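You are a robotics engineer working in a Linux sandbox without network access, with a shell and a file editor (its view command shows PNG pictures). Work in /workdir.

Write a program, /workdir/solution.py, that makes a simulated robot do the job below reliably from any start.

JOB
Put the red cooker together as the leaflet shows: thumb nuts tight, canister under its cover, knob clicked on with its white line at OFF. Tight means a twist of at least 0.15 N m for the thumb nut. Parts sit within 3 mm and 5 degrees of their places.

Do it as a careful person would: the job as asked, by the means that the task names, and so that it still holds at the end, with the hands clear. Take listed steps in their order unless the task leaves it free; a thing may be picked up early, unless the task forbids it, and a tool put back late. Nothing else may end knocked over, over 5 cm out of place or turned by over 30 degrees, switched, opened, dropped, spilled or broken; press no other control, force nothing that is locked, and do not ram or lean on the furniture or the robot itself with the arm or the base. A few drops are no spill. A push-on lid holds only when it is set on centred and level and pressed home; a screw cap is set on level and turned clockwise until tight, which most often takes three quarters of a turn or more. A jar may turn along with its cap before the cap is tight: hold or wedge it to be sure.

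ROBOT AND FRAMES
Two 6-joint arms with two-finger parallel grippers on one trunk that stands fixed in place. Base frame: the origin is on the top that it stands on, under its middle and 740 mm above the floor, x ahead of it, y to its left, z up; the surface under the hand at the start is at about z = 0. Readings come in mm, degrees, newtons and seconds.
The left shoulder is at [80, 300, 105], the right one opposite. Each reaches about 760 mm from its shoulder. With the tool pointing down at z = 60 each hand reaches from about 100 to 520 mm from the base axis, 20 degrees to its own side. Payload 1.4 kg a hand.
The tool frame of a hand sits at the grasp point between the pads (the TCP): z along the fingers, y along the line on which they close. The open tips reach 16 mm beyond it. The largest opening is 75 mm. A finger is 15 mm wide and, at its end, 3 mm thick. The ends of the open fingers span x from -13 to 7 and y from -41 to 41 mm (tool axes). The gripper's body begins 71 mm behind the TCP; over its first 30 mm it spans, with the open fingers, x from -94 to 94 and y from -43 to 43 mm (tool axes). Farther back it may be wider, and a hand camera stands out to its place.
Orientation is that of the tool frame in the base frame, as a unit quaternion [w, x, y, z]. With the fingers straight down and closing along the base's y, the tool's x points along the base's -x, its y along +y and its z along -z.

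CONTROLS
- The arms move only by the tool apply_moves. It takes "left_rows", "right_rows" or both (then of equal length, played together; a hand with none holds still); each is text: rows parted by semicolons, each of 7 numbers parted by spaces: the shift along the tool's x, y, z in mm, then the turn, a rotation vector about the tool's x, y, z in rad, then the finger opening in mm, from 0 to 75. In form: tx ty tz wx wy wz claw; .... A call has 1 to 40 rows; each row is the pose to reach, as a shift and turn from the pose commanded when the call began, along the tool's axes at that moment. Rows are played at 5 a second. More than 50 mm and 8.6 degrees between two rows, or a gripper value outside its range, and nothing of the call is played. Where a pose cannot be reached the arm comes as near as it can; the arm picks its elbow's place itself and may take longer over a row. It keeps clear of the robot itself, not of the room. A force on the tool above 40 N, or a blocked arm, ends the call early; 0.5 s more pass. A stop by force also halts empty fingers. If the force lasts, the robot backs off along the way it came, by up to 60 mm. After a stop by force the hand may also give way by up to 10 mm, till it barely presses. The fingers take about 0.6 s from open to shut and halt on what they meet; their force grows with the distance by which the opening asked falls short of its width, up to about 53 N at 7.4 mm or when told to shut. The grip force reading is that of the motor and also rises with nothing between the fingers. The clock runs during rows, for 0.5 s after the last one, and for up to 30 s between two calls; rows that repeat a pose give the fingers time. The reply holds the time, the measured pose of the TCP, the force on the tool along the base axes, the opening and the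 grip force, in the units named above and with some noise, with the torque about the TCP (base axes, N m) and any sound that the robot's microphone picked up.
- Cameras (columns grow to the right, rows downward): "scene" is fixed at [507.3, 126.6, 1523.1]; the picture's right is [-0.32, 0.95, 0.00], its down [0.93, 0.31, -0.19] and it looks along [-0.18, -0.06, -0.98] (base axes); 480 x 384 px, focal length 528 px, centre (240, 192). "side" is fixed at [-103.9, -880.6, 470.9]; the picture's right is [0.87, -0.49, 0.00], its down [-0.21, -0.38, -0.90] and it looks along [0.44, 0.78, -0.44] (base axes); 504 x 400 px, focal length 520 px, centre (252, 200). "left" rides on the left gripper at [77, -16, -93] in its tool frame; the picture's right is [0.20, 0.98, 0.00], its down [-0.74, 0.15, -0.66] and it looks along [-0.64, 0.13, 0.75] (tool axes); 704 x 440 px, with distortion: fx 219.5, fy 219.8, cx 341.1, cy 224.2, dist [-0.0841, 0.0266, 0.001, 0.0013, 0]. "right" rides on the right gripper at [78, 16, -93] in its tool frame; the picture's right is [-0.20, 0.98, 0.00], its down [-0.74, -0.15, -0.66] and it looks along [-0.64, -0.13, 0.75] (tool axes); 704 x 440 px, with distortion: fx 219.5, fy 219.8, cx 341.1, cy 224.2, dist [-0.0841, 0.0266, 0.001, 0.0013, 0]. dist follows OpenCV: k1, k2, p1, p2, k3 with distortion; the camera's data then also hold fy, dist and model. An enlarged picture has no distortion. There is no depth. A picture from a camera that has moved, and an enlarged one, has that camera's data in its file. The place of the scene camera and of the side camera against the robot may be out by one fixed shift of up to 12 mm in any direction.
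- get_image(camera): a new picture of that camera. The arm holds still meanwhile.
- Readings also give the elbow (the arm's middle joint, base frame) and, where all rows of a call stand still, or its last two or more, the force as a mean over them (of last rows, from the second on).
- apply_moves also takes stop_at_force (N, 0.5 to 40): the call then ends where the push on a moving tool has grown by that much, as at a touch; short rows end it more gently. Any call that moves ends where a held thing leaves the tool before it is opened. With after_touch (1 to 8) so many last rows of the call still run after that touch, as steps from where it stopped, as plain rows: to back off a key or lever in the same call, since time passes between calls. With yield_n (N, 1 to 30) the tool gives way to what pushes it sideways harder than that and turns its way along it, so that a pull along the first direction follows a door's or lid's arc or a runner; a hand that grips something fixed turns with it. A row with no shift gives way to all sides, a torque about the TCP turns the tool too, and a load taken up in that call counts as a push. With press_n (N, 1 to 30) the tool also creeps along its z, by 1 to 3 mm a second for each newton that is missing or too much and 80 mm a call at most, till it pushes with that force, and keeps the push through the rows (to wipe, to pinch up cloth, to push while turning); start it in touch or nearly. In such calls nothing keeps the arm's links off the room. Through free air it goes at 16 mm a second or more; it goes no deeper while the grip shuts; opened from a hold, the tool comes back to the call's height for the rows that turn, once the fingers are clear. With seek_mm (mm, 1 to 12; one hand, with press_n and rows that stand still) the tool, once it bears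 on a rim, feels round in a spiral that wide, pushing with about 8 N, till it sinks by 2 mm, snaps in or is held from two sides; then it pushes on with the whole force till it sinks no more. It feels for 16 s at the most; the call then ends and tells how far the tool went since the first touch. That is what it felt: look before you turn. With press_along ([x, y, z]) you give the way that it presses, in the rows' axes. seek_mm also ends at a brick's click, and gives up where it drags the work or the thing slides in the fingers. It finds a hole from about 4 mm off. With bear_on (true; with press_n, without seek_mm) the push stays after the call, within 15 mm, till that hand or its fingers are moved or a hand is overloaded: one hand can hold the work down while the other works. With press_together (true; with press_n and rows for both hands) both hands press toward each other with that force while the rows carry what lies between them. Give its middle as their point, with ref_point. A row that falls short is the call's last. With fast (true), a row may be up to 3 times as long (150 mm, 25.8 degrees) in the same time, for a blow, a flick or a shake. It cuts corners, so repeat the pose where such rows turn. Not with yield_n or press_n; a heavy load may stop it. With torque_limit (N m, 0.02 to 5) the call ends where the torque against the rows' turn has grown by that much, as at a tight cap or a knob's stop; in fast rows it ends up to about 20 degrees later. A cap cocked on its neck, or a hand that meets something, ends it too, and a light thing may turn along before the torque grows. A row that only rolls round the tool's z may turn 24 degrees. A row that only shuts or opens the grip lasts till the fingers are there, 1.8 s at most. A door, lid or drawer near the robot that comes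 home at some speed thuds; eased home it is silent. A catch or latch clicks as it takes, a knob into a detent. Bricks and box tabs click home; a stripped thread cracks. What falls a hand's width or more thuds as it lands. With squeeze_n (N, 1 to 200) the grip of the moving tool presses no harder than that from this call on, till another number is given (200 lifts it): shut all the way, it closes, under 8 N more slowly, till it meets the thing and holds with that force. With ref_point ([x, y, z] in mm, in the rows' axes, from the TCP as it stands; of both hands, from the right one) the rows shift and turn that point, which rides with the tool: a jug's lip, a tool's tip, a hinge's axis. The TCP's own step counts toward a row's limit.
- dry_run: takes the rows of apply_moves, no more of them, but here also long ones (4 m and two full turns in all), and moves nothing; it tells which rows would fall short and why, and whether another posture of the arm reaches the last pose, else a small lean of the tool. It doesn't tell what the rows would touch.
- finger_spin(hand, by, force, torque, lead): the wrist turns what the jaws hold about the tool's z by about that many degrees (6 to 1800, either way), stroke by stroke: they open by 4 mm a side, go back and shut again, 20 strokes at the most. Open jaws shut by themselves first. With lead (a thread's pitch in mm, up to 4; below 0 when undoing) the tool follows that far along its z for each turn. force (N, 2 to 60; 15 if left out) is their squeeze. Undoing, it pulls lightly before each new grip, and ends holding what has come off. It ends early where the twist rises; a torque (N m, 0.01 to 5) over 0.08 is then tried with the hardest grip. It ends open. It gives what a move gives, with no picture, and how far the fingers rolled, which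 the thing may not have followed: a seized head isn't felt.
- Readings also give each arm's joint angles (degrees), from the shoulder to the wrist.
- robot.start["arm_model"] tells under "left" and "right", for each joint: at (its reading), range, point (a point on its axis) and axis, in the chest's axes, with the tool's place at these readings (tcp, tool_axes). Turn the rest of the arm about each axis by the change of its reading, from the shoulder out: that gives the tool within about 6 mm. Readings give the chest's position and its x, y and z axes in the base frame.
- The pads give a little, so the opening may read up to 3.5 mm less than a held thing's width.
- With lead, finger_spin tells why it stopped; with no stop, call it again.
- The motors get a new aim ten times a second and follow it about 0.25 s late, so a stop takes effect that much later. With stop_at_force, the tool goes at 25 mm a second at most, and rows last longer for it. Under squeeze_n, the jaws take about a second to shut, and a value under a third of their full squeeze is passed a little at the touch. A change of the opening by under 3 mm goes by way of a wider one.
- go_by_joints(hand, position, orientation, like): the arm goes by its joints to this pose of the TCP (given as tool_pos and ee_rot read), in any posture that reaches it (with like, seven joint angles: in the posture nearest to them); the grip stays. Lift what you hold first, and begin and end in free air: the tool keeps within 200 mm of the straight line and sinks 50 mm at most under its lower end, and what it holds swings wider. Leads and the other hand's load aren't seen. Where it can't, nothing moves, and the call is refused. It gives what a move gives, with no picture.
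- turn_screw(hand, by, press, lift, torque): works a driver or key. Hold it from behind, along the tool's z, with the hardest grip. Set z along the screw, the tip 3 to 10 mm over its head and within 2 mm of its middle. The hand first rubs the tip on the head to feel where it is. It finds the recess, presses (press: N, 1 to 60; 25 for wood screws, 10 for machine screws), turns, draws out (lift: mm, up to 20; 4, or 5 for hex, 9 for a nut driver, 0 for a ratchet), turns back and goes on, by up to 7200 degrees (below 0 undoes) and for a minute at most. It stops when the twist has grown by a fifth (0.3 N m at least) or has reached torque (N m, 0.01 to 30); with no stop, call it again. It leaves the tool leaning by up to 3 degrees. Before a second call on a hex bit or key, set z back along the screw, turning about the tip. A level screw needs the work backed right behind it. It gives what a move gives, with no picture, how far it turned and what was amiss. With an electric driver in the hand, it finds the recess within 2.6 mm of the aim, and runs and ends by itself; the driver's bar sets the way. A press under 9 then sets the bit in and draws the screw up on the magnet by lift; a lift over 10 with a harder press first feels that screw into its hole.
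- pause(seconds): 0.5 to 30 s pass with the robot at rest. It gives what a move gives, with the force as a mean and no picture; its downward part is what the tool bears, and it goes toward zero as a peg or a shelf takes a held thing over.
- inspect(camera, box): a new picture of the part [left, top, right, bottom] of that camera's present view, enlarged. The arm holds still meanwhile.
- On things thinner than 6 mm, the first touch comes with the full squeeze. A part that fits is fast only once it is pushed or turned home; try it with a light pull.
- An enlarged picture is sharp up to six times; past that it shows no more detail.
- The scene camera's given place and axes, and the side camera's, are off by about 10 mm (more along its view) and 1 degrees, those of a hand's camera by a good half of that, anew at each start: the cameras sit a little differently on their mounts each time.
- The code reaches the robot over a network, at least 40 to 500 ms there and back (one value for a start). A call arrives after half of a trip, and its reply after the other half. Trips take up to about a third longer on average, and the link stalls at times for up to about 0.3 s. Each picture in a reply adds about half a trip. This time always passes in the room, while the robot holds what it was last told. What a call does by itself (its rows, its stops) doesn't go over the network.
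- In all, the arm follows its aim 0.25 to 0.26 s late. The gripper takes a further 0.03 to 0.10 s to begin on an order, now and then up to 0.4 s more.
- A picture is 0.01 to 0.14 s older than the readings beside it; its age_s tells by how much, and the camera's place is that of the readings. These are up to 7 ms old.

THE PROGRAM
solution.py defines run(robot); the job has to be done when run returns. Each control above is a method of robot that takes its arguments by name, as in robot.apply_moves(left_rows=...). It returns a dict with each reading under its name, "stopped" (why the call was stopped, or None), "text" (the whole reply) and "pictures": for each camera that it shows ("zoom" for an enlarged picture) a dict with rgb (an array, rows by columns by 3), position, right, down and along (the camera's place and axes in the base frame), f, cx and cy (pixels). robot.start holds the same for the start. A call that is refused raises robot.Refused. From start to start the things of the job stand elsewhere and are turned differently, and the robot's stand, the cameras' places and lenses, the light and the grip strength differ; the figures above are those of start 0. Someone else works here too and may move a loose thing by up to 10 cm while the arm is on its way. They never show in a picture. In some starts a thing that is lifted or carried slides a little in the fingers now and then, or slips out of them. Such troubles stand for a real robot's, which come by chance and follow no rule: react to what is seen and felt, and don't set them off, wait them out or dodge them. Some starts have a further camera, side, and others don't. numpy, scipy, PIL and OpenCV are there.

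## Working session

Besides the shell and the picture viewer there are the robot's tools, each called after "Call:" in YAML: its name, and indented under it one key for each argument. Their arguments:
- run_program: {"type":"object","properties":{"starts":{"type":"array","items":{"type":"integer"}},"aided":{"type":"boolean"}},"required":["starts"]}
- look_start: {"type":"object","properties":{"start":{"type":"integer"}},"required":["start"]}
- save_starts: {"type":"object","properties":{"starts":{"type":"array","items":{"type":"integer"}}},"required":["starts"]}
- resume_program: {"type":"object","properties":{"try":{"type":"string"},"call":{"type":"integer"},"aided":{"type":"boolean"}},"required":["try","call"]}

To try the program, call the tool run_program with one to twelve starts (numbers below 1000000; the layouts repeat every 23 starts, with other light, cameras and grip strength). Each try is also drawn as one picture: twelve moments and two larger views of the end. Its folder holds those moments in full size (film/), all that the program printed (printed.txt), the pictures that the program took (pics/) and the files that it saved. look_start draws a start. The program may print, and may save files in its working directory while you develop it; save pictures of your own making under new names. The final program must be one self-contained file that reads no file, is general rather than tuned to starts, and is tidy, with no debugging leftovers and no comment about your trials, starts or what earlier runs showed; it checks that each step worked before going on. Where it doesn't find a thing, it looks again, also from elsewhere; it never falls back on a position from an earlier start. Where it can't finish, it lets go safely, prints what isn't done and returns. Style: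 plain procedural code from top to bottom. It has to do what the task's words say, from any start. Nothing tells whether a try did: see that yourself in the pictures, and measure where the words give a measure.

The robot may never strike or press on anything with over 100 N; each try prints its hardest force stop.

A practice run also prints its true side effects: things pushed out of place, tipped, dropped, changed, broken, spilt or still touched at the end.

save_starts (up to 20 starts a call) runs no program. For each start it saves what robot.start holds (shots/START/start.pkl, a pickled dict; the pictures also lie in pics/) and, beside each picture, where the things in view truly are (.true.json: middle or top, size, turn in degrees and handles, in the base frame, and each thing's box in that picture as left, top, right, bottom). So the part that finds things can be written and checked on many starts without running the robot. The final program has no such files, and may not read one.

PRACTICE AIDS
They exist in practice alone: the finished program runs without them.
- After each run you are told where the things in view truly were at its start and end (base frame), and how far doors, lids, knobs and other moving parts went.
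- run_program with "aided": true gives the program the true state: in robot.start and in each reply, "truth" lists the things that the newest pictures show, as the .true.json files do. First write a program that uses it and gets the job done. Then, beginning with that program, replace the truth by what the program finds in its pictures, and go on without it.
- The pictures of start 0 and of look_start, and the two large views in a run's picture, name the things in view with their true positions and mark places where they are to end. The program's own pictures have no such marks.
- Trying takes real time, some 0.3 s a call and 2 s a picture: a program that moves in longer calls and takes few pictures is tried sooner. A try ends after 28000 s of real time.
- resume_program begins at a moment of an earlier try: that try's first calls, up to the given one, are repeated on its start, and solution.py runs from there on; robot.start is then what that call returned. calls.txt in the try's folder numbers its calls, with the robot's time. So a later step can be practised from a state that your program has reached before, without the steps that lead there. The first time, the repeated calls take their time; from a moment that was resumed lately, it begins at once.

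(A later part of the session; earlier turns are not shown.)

```bash
cd /workdir && cat src/a_geom.py src/b_fit.py src/c_parts.py
```

```text
"""Puts the red table cooker together in the order of its leaflet.

Every part has an edge model that is fitted to the pictures. The scene camera finds the parts,
the hand cameras guide each grip and each insertion, and every step is checked by sight.
Lengths are in mm, angles in degrees unless they are part of a twist, poses are 4 x 4 matrices.
"""
import heapq
from types import SimpleNamespace as Record

import cv2
import numpy as np
from scipy.optimize import least_squares
from scipy.spatial import ConvexHull
from scipy.spatial.transform import Rotation

cv2.setNumThreads(1)


# ---------------------------------------------------------------- poses

EYE = np.eye(4)
UP = np.array([0.0, 0.0, 1.0])


def shift(x=0.0, y=0.0, z=0.0):
    T = EYE.copy()
    T[:3, 3] = x, y, z
    return T


def turn(axis, degrees):
    """The turn about coordinate axis 0, 1 or 2."""
    c, s = np.cos(np.radians(degrees)), np.sin(np.radians(degrees))
    i, j = (axis + 1) % 3, (axis + 2) % 3
    T = EYE.copy()
    T[i, i], T[i, j], T[j, i], T[j, j] = c, -s, s, c
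    return T


def from_twist(v):
    """The pose for a shift v[:3] and a rotation vector v[3:] in radians."""
    T = shift(*v[:3])
    T[:3, :3] = cv2.Rodrigues(np.array(v[3:6], float))[0]
    return T


def to_twist(T):
    return np.r_[T[:3, 3], Rotation.from_matrix(T[:3, :3]).as_rotvec()]


def inv(T):
    out = EYE.copy()
    out[:3, :3] = T[:3, :3].T
    out[:3, 3] = -T[:3, :3].T @ T[:3, 3]
    return out


def carry(T, points):
    return np.asarray(points, float) @ T[:3, :3].T + T[:3, 3]


def norm(v):
    return np.linalg.norm(v, axis=-1)


def unit(v):
    return v / np.maximum(norm(v), 1e-9)[..., None]


def wrap(degrees, period=360.0):
    return (degrees + period / 2) % period - period / 2


def yaw_of(T):
    return np.degrees(np.arctan2(T[1, 0] - T[0, 1], T[0, 0] + T[1, 1]))


def tilt_of(T):
    return np.degrees(np.arccos(np.clip(T[2, 2], -1, 1)))


def angle_of(T):
    return np.degrees(np.arccos(np.clip((np.trace(T[:3, :3]) - 1) / 2, -1, 1)))


def swing(a, b):
    """The shortest turn that takes direction a to direction b."""
    axis = np.cross(a, b)
    return from_twist(np.r_[0, 0, 0, unit(axis) * np.arctan2(norm(axis), np.dot(a, b))])


# ---------------------------------------------------------------- edge models
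# A model holds points on its sharp edges with their directions and spacings, its cones (whose
# outline depends on the eye) and convex hulls that hide what lies behind them. An edge is "lit"
# (1 or -1) if its left or right side is known to be the brighter one.

def model(points=(), ways=(), steps=0.0, lit=0.0, cones=(), hulls=()):
    points = np.reshape(points, (-1, 3))
    each = np.ones(len(points))
    return Record(points=points, ways=np.reshape(ways, (-1, 3)), steps=steps * each, lit=lit * each,
                  cones=list(cones), hulls=list(hulls))


def merge(*models):
    arrays = [np.concatenate([getattr(m, key) for m in models]) for key in ('points', 'ways', 'steps', 'lit')]
    return model(*arrays, [c for m in models for c in m.cones], [h for m in models for h in m.hulls])


def moved(m, T):
    back = inv(T)
    return model(carry(T, m.points), m.ways @ T[:3, :3].T, m.steps, m.lit,
                 [(T @ c[0], *c[1:]) for c in m.cones], [h @ back for h in m.hulls])


def portion(m, keep):
    """The model with only those edges whose points pass the test."""
    k = keep(m.points)
    return model(m.points[k], m.ways[k], m.steps[k], m.lit[k], [c for c in m.cones if keep(c[0][None, :3, 3])[0]], m.hulls)


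def line(a, b, step, lit=0):
    a, b = np.array(a, float), np.array(b, float)
    n = max(1, round(norm(b - a) / step))
    along = (np.arange(n)[:, None] + 0.5) / n
    return model(a + along * (b - a), np.tile(unit(b - a), (n, 1)), step, lit)


def loop(outline, z, step, lit=0):
    return merge(*[line([*a, z], [*b, z], step, lit) for a, b in zip(outline, np.roll(outline, -1, 0))])


def solid(outline, z0, z1):
    """A prism without edges, over a convex outline that runs counter-clockwise."""
    a = np.array(outline, float)
    out = unit(np.roll(a, -1, 0) - a) @ [[0, -1], [1, 0]]
    sides = np.c_[out, np.zeros(len(a)), -(out * a).sum(1)]
    return model(hulls=[np.r_[sides, [[0, 0, 1, -z1], [0, 0, -1, z0]]]])


def cage(outline, z0, z1, step):
    return merge(loop(outline, z0, step), loop(outline, z1, step), *[line([*p, z0], [*p, z1], step) for p in outline])


def prism(outline, z0, z1, step):
    return merge(solid(outline, z0, z1), cage(outline, z0, z1, step))


def rect(x0, x1, y0, y1):
    return [(x0, y0), (x1, y0), (x1, y1), (x0, y1)]


def walls(x0, x1, y0, y1, thick, z0, z1, step):
    """Four walls inside a rectangle."""
    inner = x0 + thick, x1 - thick, y0 + thick, y1 - thick
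    sides = (x0, inner[0], y0, y1), (inner[1], x1, y0, y1), (x0, x1, y0, inner[2]), (x0, x1, inner[3], y1)
    return merge(cage(rect(x0, x1, y0, y1), z0, z1, step), cage(rect(*inner), z0, z1, step),
                 *[solid(rect(*side), z0, z1) for side in sides])


def circle(r, z, step):
    n = max(8, round(2 * np.pi * r / step))
    a = np.arange(n) * 2 * np.pi / n
    return model(np.c_[r * np.cos(a), r * np.sin(a), np.full(n, z)], np.c_[-np.sin(a), np.cos(a), np.zeros(n)], step)


def cone(r0, z0, r1, z1, step, rims=(0, 1)):
    a = np.arange(20) * np.pi / 10
    slope = (r1 - r0) / (z1 - z0)
    sides = np.c_[np.cos(a), np.sin(a), np.full(20, -slope), np.full(20, slope * z0 - 0.987 * r0)]
    body = model(cones=[(EYE, r0, z0, r1, z1, step)], hulls=[np.r_[sides, [[0, 0, 1, -z1], [0, 0, -1, z0]]]])
    return merge(body, *[circle(*((r0, z0), (r1, z1))[k], step) for k in rims])


def hull(points):
    return model(hulls=[np.unique(ConvexHull(points).equations.round(6), axis=0)])


def rounded(x0, x1, y0, y1, z0, z1, r, step):
    """A box with rounded edges: these show only where they form its outline."""
    middle, half = np.array([x0 + x1, y0 + y1, z0 + z1]) / 2, np.array([x1 - x0, y1 - y0, z1 - z0]) / 2 - r
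    signs = np.array([[x, y, z] for x in (-1, 1) for y in (-1, 1) for z in (-1, 1)])
    box = hull([middle + s * (half + r * axis) for s in signs for axis in np.eye(3)])
    box.cones = [(shift(*(middle + s * half)) @ swing(UP, np.eye(3)[k]), r, 0, r, 2 * half[k], step)
                 for k in range(3) for s in signs if s[k] < 0 and (k == 2 or s[2] > 0)]
    return box


def edges_from(m, eye):
    """The model's sharp edges together with its cones' outlines as seen from the eye."""
    lines = [m]
    for T, r0, z0, r1, z1, step in m.cones:
        x, y, z = carry(inv(T), eye)
        ratio = (r0 + (r1 - r0) * (z - z0) / (z1 - z0)) / max(np.hypot(x, y), 1e-6)
        if abs(ratio) < 1:
            for a in np.arctan2(y, x) + np.arccos(ratio) * np.array([1, -1]):
                ends = carry(T, [[r * np.cos(a), r * np.sin(a), h] for r, h in ((r0, z0), (r1, z1))])
                lines.append(line(*ends, step))
    return merge(*lines)


def hidden(hulls, points, eye, skin=0.15):
    """Which points lie behind one of the hulls."""
    out = np.zeros(len(points), bool)
    for planes in hulls:
        a = planes[:, :3] @ points.T + planes[:, 3:] + skin
        b = (planes[:, :3] @ eye + planes[:, 3] + skin)[:, None]
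        t = a / (a - b + 1e-12)
        out |= np.where(a > b, t, 0).max(0, initial=0) < np.where(a <= b, t, 1).min(0, initial=1)
    return out


# ---------------------------------------------------------------- pictures and model fitting

def make_view(picture):
    """A picture without distortion, with the camera's pose as the robot gives it."""
    T = shift(*picture['position'])
    T[:3, :3] = Rotation.from_matrix(np.c_[picture['right'], picture['down'], picture['along']]).as_matrix()
    rgb = np.ascontiguousarray(picture['rgb'])
    return Record(rgb=rgb, T=T, f=picture['f'], centre=np.array([picture['cx'], picture['cy']]) - 0.5,
                  size=np.array(rgb.shape[1::-1]), slopes={})


def project(view, points):
    """Pixels of points given in the camera's frame."""
    return view.centre + view.f * points[..., :2] / np.maximum(points[..., 2:], 1e-3)


def slopes(view, blur):
    """Per pixel: the colour gradient's outer product in units of the grain, and the brightness gradient."""
    if blur not in view.slopes:
        smooth = cv2.GaussianBlur(np.sqrt(view.rgb.astype(np.float32) + 4), (0, 0), blur)
        gx, gy = cv2.Scharr(smooth, -1, 1, 0), cv2.Scharr(smooth, -1, 0, 1)
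        ones = np.ones((1, 3), np.float32)
        tensor = cv2.merge([cv2.transform(a * b, ones) for a, b in ((gx, gx), (gx, gy), (gy, gy))])
        grain = np.median(tensor[::3, ::3, 0] + tensor[::3, ::3, 2]) + (0.6 / blur) ** 2
        view.slopes[blur] = tensor / np.float32(grain), cv2.merge([cv2.transform(g, ones) for g in (gx, gy)])
    return view.slopes[blur]


def edge_strength(view, blur, pixels, normals, lit):
    """How steep the picture is across each normal at the pixels, and how well that marks an edge (0 to 1)."""
    t, g = [cv2.remap(layer, pixels.astype(np.float32), None, cv2.INTER_LINEAR) for layer in slopes(view, blur)]
    nx, ny = normals[:, :1].astype(np.float32), normals[:, 1:].astype(np.float32)
    across = np.maximum(t[..., 0] * nx * nx + 2 * t[..., 1] * nx * ny + t[..., 2] * ny * ny, 0)
    aligned = np.square(np.square(across / (t[..., 0] + t[..., 2] + 1e-6)))
    right_way = lit[:, None] * (g[..., 0] * nx + g[..., 1] * ny) <= 0
    return np.sqrt(across), across / (across + 25) * aligned * right_way


def visible_edges(view, m, T, blockers=()):
    """The edge points of a model at pose T in the camera's frame that show, past the blockers' hulls."""
    eye = inv(T)[:3, 3]
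    e = edges_from(m, eye)
    seen = carry(T, e.points)
    pixels = project(view, seen)
    along = project(view, seen + 0.1 * e.ways @ T[:3, :3].T) - pixels
    k = np.flatnonzero((seen[:, 2] > 25) & (pixels > 3).all(1) & (pixels < view.size - 4).all(1))
    k = k[~hidden(m.hulls, e.points[k], eye)]
    k = k[~hidden(blockers, seen[k], np.zeros(3))]
    return Record(points=e.points[k], pixels=pixels[k], normals=unit(along[k]) @ [[0, 1], [-1, 0]],
                  weights=np.minimum(1, 10 * norm(along[k]) * e.steps[k] / 4), lit=e.lit[k])


def edge_peaks(view, edges, reach, blur):
    """The best few edges in the picture across each model edge: their offsets in pixels and their worth."""
    spacing = max(1.0, blur * 0.7)
    offsets = np.arange(-np.ceil(reach / spacing) - 1, np.ceil(reach / spacing) + 2) * spacing
    steep, worth = edge_strength(view, blur, edges.pixels[:, None] + offsets[:, None] * edges.normals[:, None],
                                 edges.normals, edges.lit)
    before, here, after = steep[:, :-2], steep[:, 1:-1], steep[:, 2:]
    worth = worth[:, 1:-1] * ((here > before) & (here >= after))
    places = offsets[1:-1] + spacing * np.clip(0.5 * (after - before) / (2 * here - before - after + 1e-6), -1, 1)
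    best = np.argsort(-worth, axis=1)[:, :4]
    return np.take_along_axis(places, best, 1), np.take_along_axis(worth, best, 1)


def match(view, m, T, blockers=(), reach=1.5):
    """The share of the model's visible edges that the picture confirms."""
    edges = visible_edges(view, m, T, blockers)
    if len(edges.points) < 8:
        return 0.0
    places, worth = edge_peaks(view, edges, 2 * reach, 1.2)
    return float(np.average((worth * np.exp(-0.5 * (places / reach) ** 2)).max(1), weights=edges.weights))


def slide(view, m, T, reach, blockers=(), count=1):
    """Swing the model about the camera, by up to reach pixels, to where its edges match best."""
    edges = visible_edges(view, m, T, blockers)
    if len(edges.points) < 8:
        return [(0.0, T)]
    blur = 1.2 if reach <= 24 else 2.0 if reach <= 60 else 3.5
    grid = np.arange(-(reach // (1.3 * blur)), reach // (1.3 * blur) + 1) * 1.3 * blur
    shifts = np.stack(np.meshgrid(grid, grid), -1).reshape(-1, 2)
    k = np.unique(np.linspace(0, len(edges.points) - 1, 250).astype(int))
    worth = edge_strength(view, blur, edges.pixels[k, None] + shifts, edges.normals[k], edges.lit[k])[1]
    scores = (edges.weights[k] @ worth / edges.weights[k].sum()).reshape(len(grid), -1)
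    peaks = np.where(scores >= cv2.dilate(scores, np.ones((3, 3))), scores, 0).ravel()
    middle = edges.pixels.mean(0) - view.centre
    return [(peaks[i], swing(np.r_[middle, view.f], np.r_[middle + shifts[i], view.f]) @ T)
            for i in np.argsort(-peaks)[:count]]


def stiffness(mm, degrees):
    """The information matrix of a twist known to within so many mm and degrees (one value or three of each)."""
    return np.diag(np.r_[np.ones(3) * mm, np.radians(np.ones(3) * degrees)] ** -2.0)


def refine(view, m, T, reaches=(12, 6, 3), blockers=(), prior=None, trust=None):
    """Fit the model's pose in the camera's frame to the edges. Gives the pose and its information matrix."""
    prior = T if prior is None else prior
    trust = stiffness(20, 10) if trust is None else trust
    normal_matrix = np.zeros((6, 6))
    for reach in reaches:
        edges = visible_edges(view, m, T, blockers)
        if len(edges.points) < 8:
            break
        places, worth = edge_peaks(view, edges, reach, 2.0 if reach > 8 else 1.2)
        for spread in reach * np.array([0.6, 0.5, 0.4, 0.33, 0.28]):
            seen = carry(T, edges.points)
            misses = places - ((project(view, seen) - edges.pixels) * edges.normals).sum(1)[:, None]
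            votes = worth * np.exp(-0.5 * (misses / spread) ** 2)
            total = votes.sum(1)
            miss = (votes * misses).sum(1) / (total + 1e-9)
            weight = edges.weights * total / (total + 0.25) / (1.5 + spread) ** 2
            pull = view.f / seen[:, 2:] * np.c_[edges.normals, -(edges.normals * seen[:, :2]).sum(1) / seen[:, 2]]
            pull = pull @ T[:3, :3]
            J = np.c_[pull, np.cross(edges.points, pull)]
            normal_matrix = J.T @ (J * weight[:, None])
            T = T @ from_twist(np.linalg.solve(normal_matrix + trust,
                                               J.T @ (weight * miss) + trust @ to_twist(inv(T) @ prior)))
    return T, normal_matrix


# ---------------------------------------------------------------- the parts

BOARD = 8.0
DECK = 60.0
FLOOR = DECK + 3
STUDS = [(62, 62), (-62, -62)]
BAY = shift(158.8, 30.7)
SPINDLE = shift(159, -93)
ROUND = 15


def peg(r, z0, z1, tip_r, taper):
    return merge(cone(r, z0, r, z1 - taper, 1, (0,)), cone(r, z1 - taper, tip_r, z1, 1, (1,)))


def pegs_shape():
    return merge(peg(8.9, 62, 81.8, 6.5, 4.8), *[moved(peg(3, 62, 72.8, 2, 3.5), shift(*xy)) for xy in STUDS])


def cooker_shape():
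    yoke = [prism(rect(x0, x1, -66.7, -61.8), 11, z, 2)
            for x0, x1, z in ((-27.6, -17.7, 43.5), (-17.7, 17.7, 23.3), (17.7, 27.6, 43.5))]
    bay = merge(walls(-46.8, 46.8, -90.7, 90.7, 3.5, 11, 71.7, 3), prism(rect(-19.8, 19.8, 79.2, 87.2), 11, 37.8, 2), *yoke)
    valve = merge(rounded(-47.1, 46.6, -30, 32.9, 8, 72.6, 5.2, 3), peg(3, 72.6, 82.8, 1.8, 2.8),
                  loop([(-30, -5.1), (-23, 0), (-30, 5.1)], 72.8, 1))
    return merge(rounded(-111.5, 112, -122.6, 122.6, 8, 62, 5.2, 3), walls(-111, 111, -111, 111, 3.1, 62, 67.7, 3),
                 pegs_shape(), moved(bay, BAY), moved(valve, SPINDLE))


def pan_shape():
    outer = rect(58.4, 97.6, -6.6, 6.6)
    socket = merge(solid(outer, 3, 17), loop(outer, 17, 1.2, 1), loop(rect(60.8, 95.2, -4.2, 4.2), 17, 1.2, -1))
    return merge(walls(-105, 105, -105, 105, 2, 0, 22, 3), solid(rect(-105, 105, -105, 105), 0, 3), circle(11.4, 3, 1.5),
                 *[moved(circle(4.3, 3, 1.2), shift(*xy)) for xy in STUDS],
                 *[moved(socket, turn(2, a)) for a in (0, 90, 180, 270)])


def nut_shape():
    return merge(cone(13, 7, 13, 18, 1), cone(8, 0, 8, 7, 1), circle(3.25, 18, 0.7), circle(3.25, 0, 0.7))


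def base_shape():
    return merge(cone(22.1, 0, 22.1, 9, 1.5), cone(28, 9, 28, 18, 1.5), cone(18, 18, 18, 23.5, 1.5),
                 cone(18, 23.5, 16.5, 25, 1.5, (1,)), circle(9.5, 25, 1.2), circle(9.5, 0, 1.2))


def ring_shape():
    return merge(cone(29, 0, 29, 14, 1.5), circle(18.55, 14, 1.5), circle(18.55, 0, 1.5))


def cap_shape():
    return merge(cone(17.5, 0, 17.5, 8.5, 1.5), cone(29, 8.5, 29, 16, 1.5))


def prong_shape():
    blade = prism([(-2, 0), (26, 0), (28, 2), (28, 46), (22, 52), (-4, 52), (-4, 2)], -2.9, 2.9, 1.2)
    arm = prism([(-28, 44), (-4, 31), (-4, 52), (-28, 52)], -2.9, 2.9, 1.2)
    m = merge(blade, arm)
    real = (abs(m.points[:, 0] + 4) > 0.1) | (m.points[:, 1] < 31)
    return moved(model(m.points[real], m.ways[real], 1.2, hulls=m.hulls), turn(0, 90))


def knob_shape():
    return merge(cone(19, 0, 16, 11.2, 1.2), rounded(-17.9, 17.9, -5.8, 5.8, 9.2, 26.2, 2.5, 1),
                 loop(rect(-17, -3, -1.5, 1.5), 26.4, 0.6, 1))


def canister_shape():
    return moved(merge(cone(25, -45.7, 25, 70.4, 2), cone(25, 70.4, 24, 77.5, 2, ()), circle(25, 37.9, 2), circle(25, 54.4, 2),
                       cone(25, -48.5, 25, -45.7, 2, ()), cone(18.2, -58.5, 25, -48.5, 2, ()),
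                       cone(15.2, -69.4, 15.2, -58.5, 1.5, (0,)), cone(2, -77.5, 2, -69.4, 1)), turn(0, -90))


def cover_shape():
    return merge(prism(rect(-47, 47, -91, 91), 6, 8.4, 3), solid(rect(-42, 42, -86, 86), 0, 6),
                 rounded(-5.8, 5.8, -27.8, 27.8, 7.4, 26, 3, 1.2))


def all_round(T, step):
    return [turn(2, a) @ T for a in range(0, 360, step)]


def both_ways(*poses):
    return [T @ turn(2, a) for T in poses for a in (0, 180)]


def grip_at(pinch, lean):
    """The tool's pose with the pads' middle at the pinch, closing along its y, the tips equally low at any lean."""
    T = turn(1, 180 - lean) @ shift(1, 0, -9.5)
    lowest = carry(T, [[6.1, 0, 15.2], [0.5, 0, 16], [-5.1, 0, 15.2]])[:, 2].min()
    return pinch @ shift(z=-6.5 - lowest) @ T


def kind(name, shape, paint, period, count=1, lies=(), proof=0.47, guide=None, play=0.0, entry=0.0, peek=0.0, pinches=()):
    """What is known of a part. Turned about its z by the period it looks the same. It also lies rolled about its x.

    It counts as found if the share proof of its edges shows. The guide is the part that centres it. It is lined up
    at the height peek over its seat and engages at the height entry. The fingers open by play to let go of it.
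    Its pinches come in groups, each with its width there, the best first.
    """
    middle = (shape.points.min(0) + shape.points.max(0)) / 2
    corners = shape.points[ConvexHull(shape.points).vertices]
    rests = [turn(0, roll) @ shift(*-middle) for roll in (0, *lies)]
    grips = [(grip_at(pinch, lean), width, ((lean - 8) / 22) ** 2 + rank)
             for rank, (width, group) in enumerate(pinches) for pinch in group for lean in range(-65, 71, 5)]
    return Record(name=name, shape=shape, paint=paint, period=period, count=count, proof=proof, guide=guide, play=play,
                  entry=entry, peek=peek or entry + 12, middle=middle, corners=corners, radius=norm(corners - middle).max(),
                  rests=[shift(z=-carry(T, corners)[:, 2].min()) @ T for T in rests],
                  spins=np.array(all_round(EYE, period)), grips=np.array([g[0] for g in grips]),
                  widths=np.array([g[1] for g in grips]), dislike=np.array([g[2] for g in grips]))


ACROSS = turn(2, 90)
COOKER = kind('cooker', cooker_shape(), 'red', 360, proof=0.3)
PAN = kind('drip pan', pan_shape(), 'black', 180, guide=COOKER, play=12, entry=13, peek=16,
           pinches=[(2, both_ways(*[turn(2, a) @ shift(x, 104, 14.5) for a in (0, 90) for x in (-26, 26)]))])
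NUT = kind('thumb nut', nut_shape(), 'brass', ROUND, count=2, lies=(54, 90, 180), guide=COOKER, play=14, entry=9.5,
           pinches=[(26, [shift(z=13)])])
BASE = kind('burner base', base_shape(), 'steel', ROUND, guide=COOKER, play=12, entry=19, pinches=[(56, [shift(z=13.5)])])
RING = kind('flame ring', ring_shape(), 'brass', ROUND, guide=BASE, play=12, entry=7, pinches=[(58, [shift(z=10.5)])])
CAP = kind('burner cap', cap_shape(), 'black', ROUND, guide=RING, play=12, entry=9, pinches=[(58, [shift(z=14.5)])])
PRONG = kind('pot prong', prong_shape(), 'black', 360, count=4, lies=(90, -90), proof=0.58, guide=PAN, play=14, entry=14,
             pinches=[(5.8, both_ways(shift(11, 0, 38)))])
KNOB = kind('control knob', knob_shape(), 'black', 360, guide=COOKER, play=14, entry=10,
            pinches=[(11.6, both_ways(shift(z=20))), (35.8, both_ways(shift(z=20) @ ACROSS))])
CANISTER = kind('gas canister', canister_shape(), 'blue', 360, guide=COOKER, play=6, entry=28, peek=70,
                pinches=[(50, both_ways(*[shift(0, y, 2) @ ACROSS for y in ys])) for ys in ([8], [-20, 36])])
COVER = kind('canister cover', cover_shape(), 'red', 180, guide=COOKER, play=14, entry=6,
             pinches=[(11.6, [shift(z=18) @ ACROSS]), (55.6, [shift(z=18)])])

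# The steps of the leaflet: each part with its seats in the cooker's frame.
STEPS = [(PAN, [shift(z=DECK)]),
         (NUT, [shift(*xy, FLOOR) for xy in STUDS]),
         (BASE, [shift(z=FLOOR)]),
         (RING, [shift(z=FLOOR + 18)]),
         (CAP, [shift(z=FLOOR + 23.5)]),
         (PRONG, all_round(shift(66, 0, FLOOR), 90)),
         (KNOB, [SPINDLE @ shift(z=73.5)]),
         (CANISTER, [BAY @ shift(z=37.5)]),
         (COVER, [BAY @ shift(z=66)])]
```

```bash
cd /workdir && cat src/d_arm.py src/e_room.py src/f_move.py
```

```text
# ---------------------------------------------------------------- the arms' kinematics and bulk

LOWEST = np.array([-148.0, -88, 14, -88, 2, -118])
HIGHEST = np.array([148.0, 118, 175, 88, 178, 118])
READY = np.array([0.0, 25, 73, 82, 90, 0])  # about here the tool's position reads truest


def links(side, q):
    """The frames of the shoulder, the elbow, the forearm's end, the wrist and the tool. Side is 1 (left) or -1."""
    shoulder = shift(60, 300 * side, 105) @ turn(2, -side * q[0]) @ shift(20) @ turn(1, q[1])
    elbow = shoulder @ shift(z=264) @ turn(1, q[2])
    forearm = elbow @ shift(-60, 0, 245) @ turn(1, q[3])
    wrist = forearm @ shift(z=73.3) @ turn(0, -side * (q[4] - 90))
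    return shoulder, elbow, forearm, wrist, wrist @ turn(2, -side * q[5]) @ shift(44, 0, 167)


def joints_for(side, T):
    """The joint angles for one tool pose or a stack of them. Beyond reach the elbow's angle leaves its range."""
    x, y, z = np.moveaxis(T[..., :3, 3] - T[..., :3, :3] @ [44, 0, 167] - [60, 300 * side, 105], -1, 0)
    bearing = np.arctan2(y, x)
    cos, sin = np.cos(bearing)[..., None], np.sin(bearing)[..., None]
    out, across = cos * T[..., 0, :3] + sin * T[..., 1, :3], cos * T[..., 1, :3] - sin * T[..., 0, :3]
    pitch = np.arctan2(out[..., 2], T[..., 2, 2]) % (2 * np.pi)
    r, h = np.hypot(x, y) - 20 - 73.3 * np.sin(pitch), z - 73.3 * np.cos(pitch)
    stretch = (r * r + h * h - 264 ** 2 - 252.24 ** 2) / (2 * 264 * 252.24)
    bend = np.arccos(np.clip(stretch, -1, 1))
    lift = np.arctan2(r, h) - np.arctan2(252.24 * np.sin(bend), 264 + 252.24 * np.cos(bend))
    elbow = bend + np.arctan2(60, 245) - np.maximum(stretch - 1, 0)
    return np.degrees(np.stack([-side * bearing, lift, elbow, pitch - lift - elbow,
                                np.pi / 2 + side * np.arcsin(np.clip(across[..., 2], -1, 1)),
                                -side * np.arctan2(across[..., 0], across[..., 1])], -1))


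def leeway(q):
    """How far each joint stays from the ends of its range."""
    return np.minimum(q - LOWEST, HIGHEST - q)


def folded(bearing):
    return np.array([bearing, -55, 138, 25, 90, 0.0])


def finger_edges(gap):
    corners = [((6.1, 0, 15.4), (6.5, 0, -12)), ((6.1, 0, 15.4), (-5.1, 0, 15.3)), ((-5.1, 0, 15.3), (-21, 0, -4.9)),
               ((6.5, 2.95, 15.4), (6.8, 7.7, -11.8)), ((6.8, 7.7, -11.8), (7.1, 19.4, -40))]
    return merge(*[line(*(np.array(pair) + [0, gap / 2, 0]) * [1, s, 1], 0.8) for pair in corners for s in (1, -1)])


def finger_hulls(gap):
    """The fingers and the gripper's body, a little oversize, as things that hide others."""
    tip = np.array([[x, y, z] for z, back, thick in ((17, -7, 4), (-13, -29, 9)) for x in (back, 8) for y in (-1, thick)])
    root = np.array([[x, y, z] for z, back, thick in ((-11, -27, 9), (-60, -90, 31)) for x in (back, 8) for y in (-1, thick)])
    return merge(*[hull((piece + [0, gap / 2, 0]) * [1, s, 1]) for piece in (tip, root) for s in (1, -1)],
                 solid(rect(-110, 12, -gap / 2 - 34, gap / 2 + 34), -100, -55))


def beads(a, b, count):
    """Balls (x, y, z, radius) in a row."""
    return np.linspace(a, b, count)


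def hand_balls(side, gap):
    finger = np.r_[beads([4.3, 1.6, 13.5, 2.5], [2, 4, -12, 5], 6), beads([0, 6, -23, 7], [-4, 12, -50, 13], 3),
                   beads([-3.6, 1.6, 13.5, 2.5], [-32, 6, -28, 7], 9), beads([-44, 9, -38, 10], [-95, 11, -56, 13], 5),
                   beads([-5, 13, -63, 15], [-65, 13, -63, 15], 3)]
    finger[:, 1] += gap / 2
    body = [[x, y, -82, 24] for x in (-15, -44, -73) for y in (-22, 22)]
    return np.r_[finger, finger * [1, -1, 1, 1], body, beads([-44, 0, -110, 38], [-44, 0, -190, 38], 3),
                 beads([10, -5 * side, -116, 16], [82, -16 * side, -99, 25], 3)]


def placed_balls(T, balls):
    return np.c_[carry(T, balls[:, :3]), balls[:, 3]]


def arm_balls(side, q, hand):
    """Balls that cover the foot and the upper arm, the forearm, and the hand."""
    shoulder, elbow, forearm, _, tool = links(side, q)
    return (np.r_[beads([60, 300 * side, 20, 42], [60, 300 * side, 60, 42], 2),
                  placed_balls(shoulder, np.r_[[[4, 0, 0, 62]], beads([0, 0, 40, 37], [0, 0, 264, 37], 7)])],
            np.r_[placed_balls(elbow, beads([-50, 0, 0, 45], [-60, 0, 245, 40], 6)),
                  placed_balls(forearm, np.array([[-68.0, 0, 66, 48]]))],
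            placed_balls(tool, hand))


def wrapped(balls):
    """A convex hull round some balls."""
    out = unit(np.delete(np.indices((3, 3, 3)).reshape(3, -1).T - 1.0, 13, 0))
    return model(hulls=[np.c_[out, -(out @ balls[:, :3].T + balls[:, 3]).max(1)]])


def bundle(hulls):
    """Convex hulls packed for clearance."""
    return np.concatenate(hulls), np.cumsum([0] + [len(h) for h in hulls[:-1]])


def clearance(balls, packed):
    planes, firsts = packed
    return (np.maximum.reduceat(planes[:, :3] @ balls[:, :3].T + planes[:, 3:], firsts) - balls[:, 3]).min()


def separation(a, b):
    return (norm(a[:, None, :3] - b[:, :3]) - a[:, 3:] - b[:, 3]).min()


# ---------------------------------------------------------------- what is known of the room

cell = Record()


class Setback(Exception):
    """A step did not work out and has to be taken again."""


def make_arm(name, side):
    """The true joint angles differ from the read ones by the offsets, and the whole hand is off by the drift.

    For the readings to come out as wanted, the motors have to aim beyond them by the sag.
    """
    zero = np.zeros(6)
    return Record(name=name, side=side, offsets=zero, drift=np.zeros(3), read=zero, want=zero, sag=zero, aim=zero,
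                  in_step=False, gap=75.0, held=None, width=0.0, grip=EYE, first_grip=EYE,
                  failures=[], given_mount=EYE, seen_mount=EYE, mount=EYE)


def make_thing(kind, T):
    """Once a thing is mounted, its place holds its pose in the cooker's frame."""
    return Record(kind=kind, T=T, place=None)


def other(arm):
    return cell.arms[arm is cell.arms[0]]


def pose_at(arm, q):
    """The tool's true pose when the joints read q."""
    return shift(*arm.drift) @ links(arm.side, q + arm.offsets)[-1]


def joints_at(arm, T):
    return joints_for(arm.side, shift(*-arm.drift) @ T) - arm.offsets


def tool(arm):
    return pose_at(arm, arm.read)


def body_at(arm, q, hand):
    foot, forearm, balls = arm_balls(arm.side, q + arm.offsets, hand)
    return foot, forearm + [*arm.drift, 0], balls + [*arm.drift, 0]


def middle_of(thing):
    return carry(thing.T, thing.kind.middle)


def toppled(thing):
    return tilt_of(thing.T) > 38


def hulls_at(m, T, swell=0.0):
    return [planes @ inv(T) - [0, 0, 0, swell] for planes in m.hulls]


def leaflet():
    """The space at the back of the table where the leaflet leans."""
    return hull([[x, cell.middle + y, z] for y in (-235, 235) for x, z in ((530, 0), (900, 0), (730, 275), (900, 275))])


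def footings():
    """The robot's pole and the foot plates of its arms."""
    return merge(solid(rect(-200, 60, -60, 60), 0, 900), *[solid(rect(20, 100, y - 106, y + 106), 0, 8) for y in (300, -300)])


def fence():
    """The table, the robot's footings, the leaflet, and the walls behind and to the left."""
    hulls = [np.array([[0, 0, 1, 3.0]])] + footings().hulls
    if cell.cooker:
        spots = np.array([middle_of(thing) for thing in cell.things])
        back, left = max(725, spots[:, 0].max() + 60), max(cell.middle + 580, spots[:, 1].max() + 60)
        hulls += leaflet().hulls + [np.array([[-1, 0, 0, back]]), np.array([[0, -1, 0, left]])]
    return hulls


def obstacles(without=(), extra=()):
    """All that a hand must keep off. Loose things are given a wider berth."""
    hulls = fence() + cell.fixtures + list(extra)
    for thing in cell.things:
        if not any(thing is t for t in (*without, *[arm.held for arm in cell.arms])):
            exact = thing.kind is COOKER or thing.place is not None
            hulls += hulls_at(thing.kind.shape, thing.T, 0 if exact else 3)
    return bundle(hulls)


def room(arm, q, hand, packed, alone=False):
    """The least distance from the arm to the obstacles, and to the robot itself. Alone, the other arm is folded away."""
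    foot, forearm, balls = body_at(arm, q, hand)
    moving, mate = np.r_[forearm, balls], other(arm)
    mate_balls = np.concatenate(body_at(mate, folded(-20) if alone else mate.read, hand_balls(mate.side, mate.gap)[::2]))
    as_read = arm_balls(arm.side, q, hand)
    return (clearance(np.r_[foot[-2:], moving], packed),
            min(separation(foot, balls) + 8, separation(as_read[0], as_read[2]), separation(moving, mate_balls) - 20))


def bulk(arm):
    """Balls that cover the hand and what it holds."""
    hand = hand_balls(arm.side, max(arm.gap, cell.reply[arm.name + '_finger_gap']))
    if arm.held is None:
        return hand
    points = arm.held.kind.shape.points
    points = carry(arm.grip, points[::len(points) // 70 + 1])
    return np.r_[hand, np.c_[points, np.full(len(points), 2.0)]]


# ---------------------------------------------------------------- moving

TUCKED = np.array([-15.0, 85, 65, 90])


def ask(control, **arguments):
    """Call a control of the robot and take in its readings."""
    try:
        reply = getattr(cell.robot, control)(**arguments)
    except cell.robot.Refused as refusal:
        raise Setback(f'{control} was refused: {refusal}') from None
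    take_readings(reply)
    return reply


def read_pose(reply, arm):
    T = shift(*reply[arm.name + '_tool_pos'])
    T[:3, :3] = Rotation.from_quat(np.roll(reply[arm.name + '_ee_rot'], -1)).as_matrix()
    return T


def take_readings(reply):
    cell.reply = reply
    for arm in cell.arms:
        arm.read = joints_for(arm.side, read_pose(reply, arm))


def finger_gap(arm):
    return cell.reply[arm.name + '_finger_gap']


def start_afresh(arm):
    arm.aim, arm.want, arm.sag, arm.in_step = arm.read, arm.read, np.zeros(6), False


def play(arm, aims, pace=30.0, **options):
    """Lead the motors through these joint angles, by about pace mm a row. False if the arm was held up."""
    rows, degrees = [arm.aim], 16 if options.get('fast') else min(7.5, pace / 2)
    for aim in aims:
        poses = [links(arm.side, q)[-1] for q in np.linspace(rows[-1], aim, 7)]
        steps = [inv(a) @ b for a, b in zip(poses, poses[1:])]
        count = 6 * max(max(norm(D[:3, 3]) / pace, angle_of(D) / degrees) for D in steps)
        rows += list(np.linspace(rows[-1], aim, int(count) + 2)[1:])
    rows = rows[1:] + rows[-1:]
    for first in range(0, len(rows), 40):
        back = inv(links(arm.side, arm.aim)[-1])
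        text = '; '.join(' '.join(f'{v:.5f}' for v in (*to_twist(back @ links(arm.side, q)[-1]), arm.gap))
                         for q in rows[first:first + 40])
        reply = ask('apply_moves', **{arm.name + '_rows': text}, **options)
        arm.aim = rows[first:first + 40][-1]
        if reply['stopped'] or 'out of reach' in reply['text']:
            start_afresh(arm)
            return False
    return True


def follow(arm, path, pace=30.0, **options):
    """Go through these readings of the joints, allowing for the sag so far."""
    arm.want = path[-1]
    return play(arm, np.clip(np.array(path) + arm.sag, LOWEST + 0.5, HIGHEST - 0.5), pace, **options)


def straight(arm, goal, pace):
    """Joint angles along the straight line to the goal."""
    start = pose_at(arm, arm.want)
    way = to_twist(inv(start) @ goal)
    count = int(max(norm(way[:3]), 2 * np.degrees(norm(way[3:]))) / (0.7 * pace)) + 1
    path = joints_at(arm, np.array([start @ from_twist(way * k / count) for k in range(1, count + 1)]))
    if leeway(path[-1]).min() < -1:
        raise Setback('the pose is out of reach')
    return path


def glide(arm, goal, pace=8.0, **options):
    """Go straight to a tool pose. Gives the way from where the tool came to rest to the goal."""
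    if not follow(arm, straight(arm, goal, pace), pace, **options):
        raise Setback(f'the {arm.name} arm was held up')
    return goal[:3, 3] - tool(arm)[:3, 3]


def make_up(arm, miss):
    """From now on aim farther by this way, with the three big joints."""
    J = np.array([(pose_at(arm, arm.read + 0.01 * e) - tool(arm))[:3, 3] for e in np.eye(6)[:3]]).T * 100
    arm.sag = arm.sag + np.r_[np.linalg.solve(J.T @ J + 0.02 * np.eye(3), J.T @ miss), 0, 0, 0]


def learn_sag(arm, gain):
    arm.sag = np.clip(arm.sag + gain * (arm.want - arm.read), -6, 6)


def settle(arm, goal):
    """Go to a tool pose in free air, and learn how far each joint sags there."""
    for _ in range(3):
        miss = glide(arm, goal, 12)
        if norm(miss) < 2.5 and abs(arm.want - arm.read).max() < 1:
            break
        learn_sag(arm, 0.8)


def swoop(arm, goal, tolerance):
    """Come down onto a pose again and again by the same loop, so that the joints' friction acts alike, until it is met."""
    aside = turn(2, -arm.side * arm.read[0])[:3, 1]
    loop_poses = [shift(*(s * aside + h * UP)) @ goal for s, h in ((0, 4), (3, 8), (3, 8), (1, 6), (0, 4), (0, 2), (0, 0))]
    for _ in range(5):
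        if not follow(arm, joints_at(arm, np.array(loop_poses)), 10):
            raise Setback(f'the {arm.name} arm was held up')
        miss = (goal @ arm.grip - tool(arm) @ arm.grip)[:3, 3]
        if norm(miss[:2]) < tolerance and abs(miss[2]) < 1.3 and angle_of(inv(goal) @ tool(arm)) < 0.7:
            break
        learn_sag(arm, 0.85)


def set_gap(arm, gap, **options):
    arm.gap = float(np.clip(gap, 0, 75))
    play(arm, [arm.aim] * 3, **options)


def above(arm, T, height):
    """Joint angles with the tool so high above a pose, leaning outward no more than it must."""
    bearing = np.degrees(np.arctan2(T[1, 3] - 300 * arm.side, T[0, 3] - 60))
    pivot = shift(*T[:3, 3]) @ turn(2, bearing)
    choices = joints_at(arm, np.array([shift(z=height) @ pivot @ turn(1, -lean) @ inv(pivot) @ T for lean in range(0, 60, 2)]))
    best = choices[np.argmax(np.minimum(leeway(choices).min(1), 3))]
    return np.clip(best, LOWEST + 2, HIGHEST - 2)


def hover(arm, T, height):
    """Joint angles about so high above a pose, and farther out if the hand needs room from its own arm."""
    outward = unit(np.r_[T[0, 3] - 60, T[1, 3] - 300 * arm.side, 0])
    choices = [above(arm, shift(*out * outward) @ T, height) for out in (0, 10, 20, 30, 45)]
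    hand, packed = bulk(arm), obstacles()
    return max(choices, key=lambda q: min(*room(arm, q, hand, packed), 8))


def route(arm, goal, margin):
    """The lowest way to the goal by the joints that keeps the margin from everything, else the clearest."""
    hand, packed, start = bulk(arm), obstacles(), arm.read
    ends = np.array([pose_at(arm, q) for q in (start, goal)])
    slack = np.array([room(arm, q, hand, packed) for q in (start, goal)])

    def lifted(k, height, tuck):
        q = above(arm, ends[k], height) if height and ends[k][2, 2] < -0.5 else (start, goal)[k].copy()
        q[1:5] += tuck * (TUCKED - q[1:5])
        return q

    def shortfall(path):
        worst = 0.0
        for a, b in zip(path, path[1:]):
            for q in np.linspace(a, b, int(abs(b - a).max() / 4) + 2)[1:]:
                away = norm(ends[:, :3, 3] - pose_at(arm, q)[:3, 3])[:, None]
                wanted = np.minimum([margin, 8], (slack - 2 + 0.3 * away).min(0))
                worst = max(worst, (wanted - room(arm, q, hand, packed)).max())
        return worst

    tried = []
    for height, tuck in ((0, 0), (40, 0), (80, 0), (120, 0), (50, 0.3), (50, 0.6), (50, 1), (0, 0.5), (0, 1)):
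        path = [start, lifted(0, height, 0), lifted(0, height, tuck), lifted(1, height, tuck), lifted(1, height, 0), goal]
        path = [start] + [b for a, b in zip(path, path[1:]) if abs(b - a).max() > 1e-6]
        tried.append((shortfall(path), path[1:] or [goal]))
        if tried[-1][0] <= 0:
            break
    worst, path = min(tried, key=lambda t: t[0])
    if worst > 0.7 * margin:
        raise Setback(f'the {arm.name} arm has no clear way')
    return path


def travel(arm, goal, margin=20.0):
    """Go to joint angles through free air. Out there, bring the record of the motors' aim back in step."""
    if not follow(arm, route(arm, goal, margin), 22 if arm.held else 36):
        raise Setback(f'the {arm.name} arm was held up')
    if not arm.in_step:
        T = links(arm.side, arm.aim)[-1]
        ask('go_by_joints', hand=arm.name, position=T[:3, 3].tolist(),
            orientation=np.roll(Rotation.from_matrix(T[:3, :3]).as_quat(), 1).tolist())
        arm.in_step = True


def park(arm, bearings=(-45, -25)):
    """Fold the arm away, at the first of the bearings where there is room."""
    hand, packed = bulk(arm), obstacles()
    q = folded(next((b for b in bearings if min(room(arm, folded(b), hand, packed)) > 20), 0))
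    if abs(q - arm.read).max() > 8:
        travel(arm, q)
```

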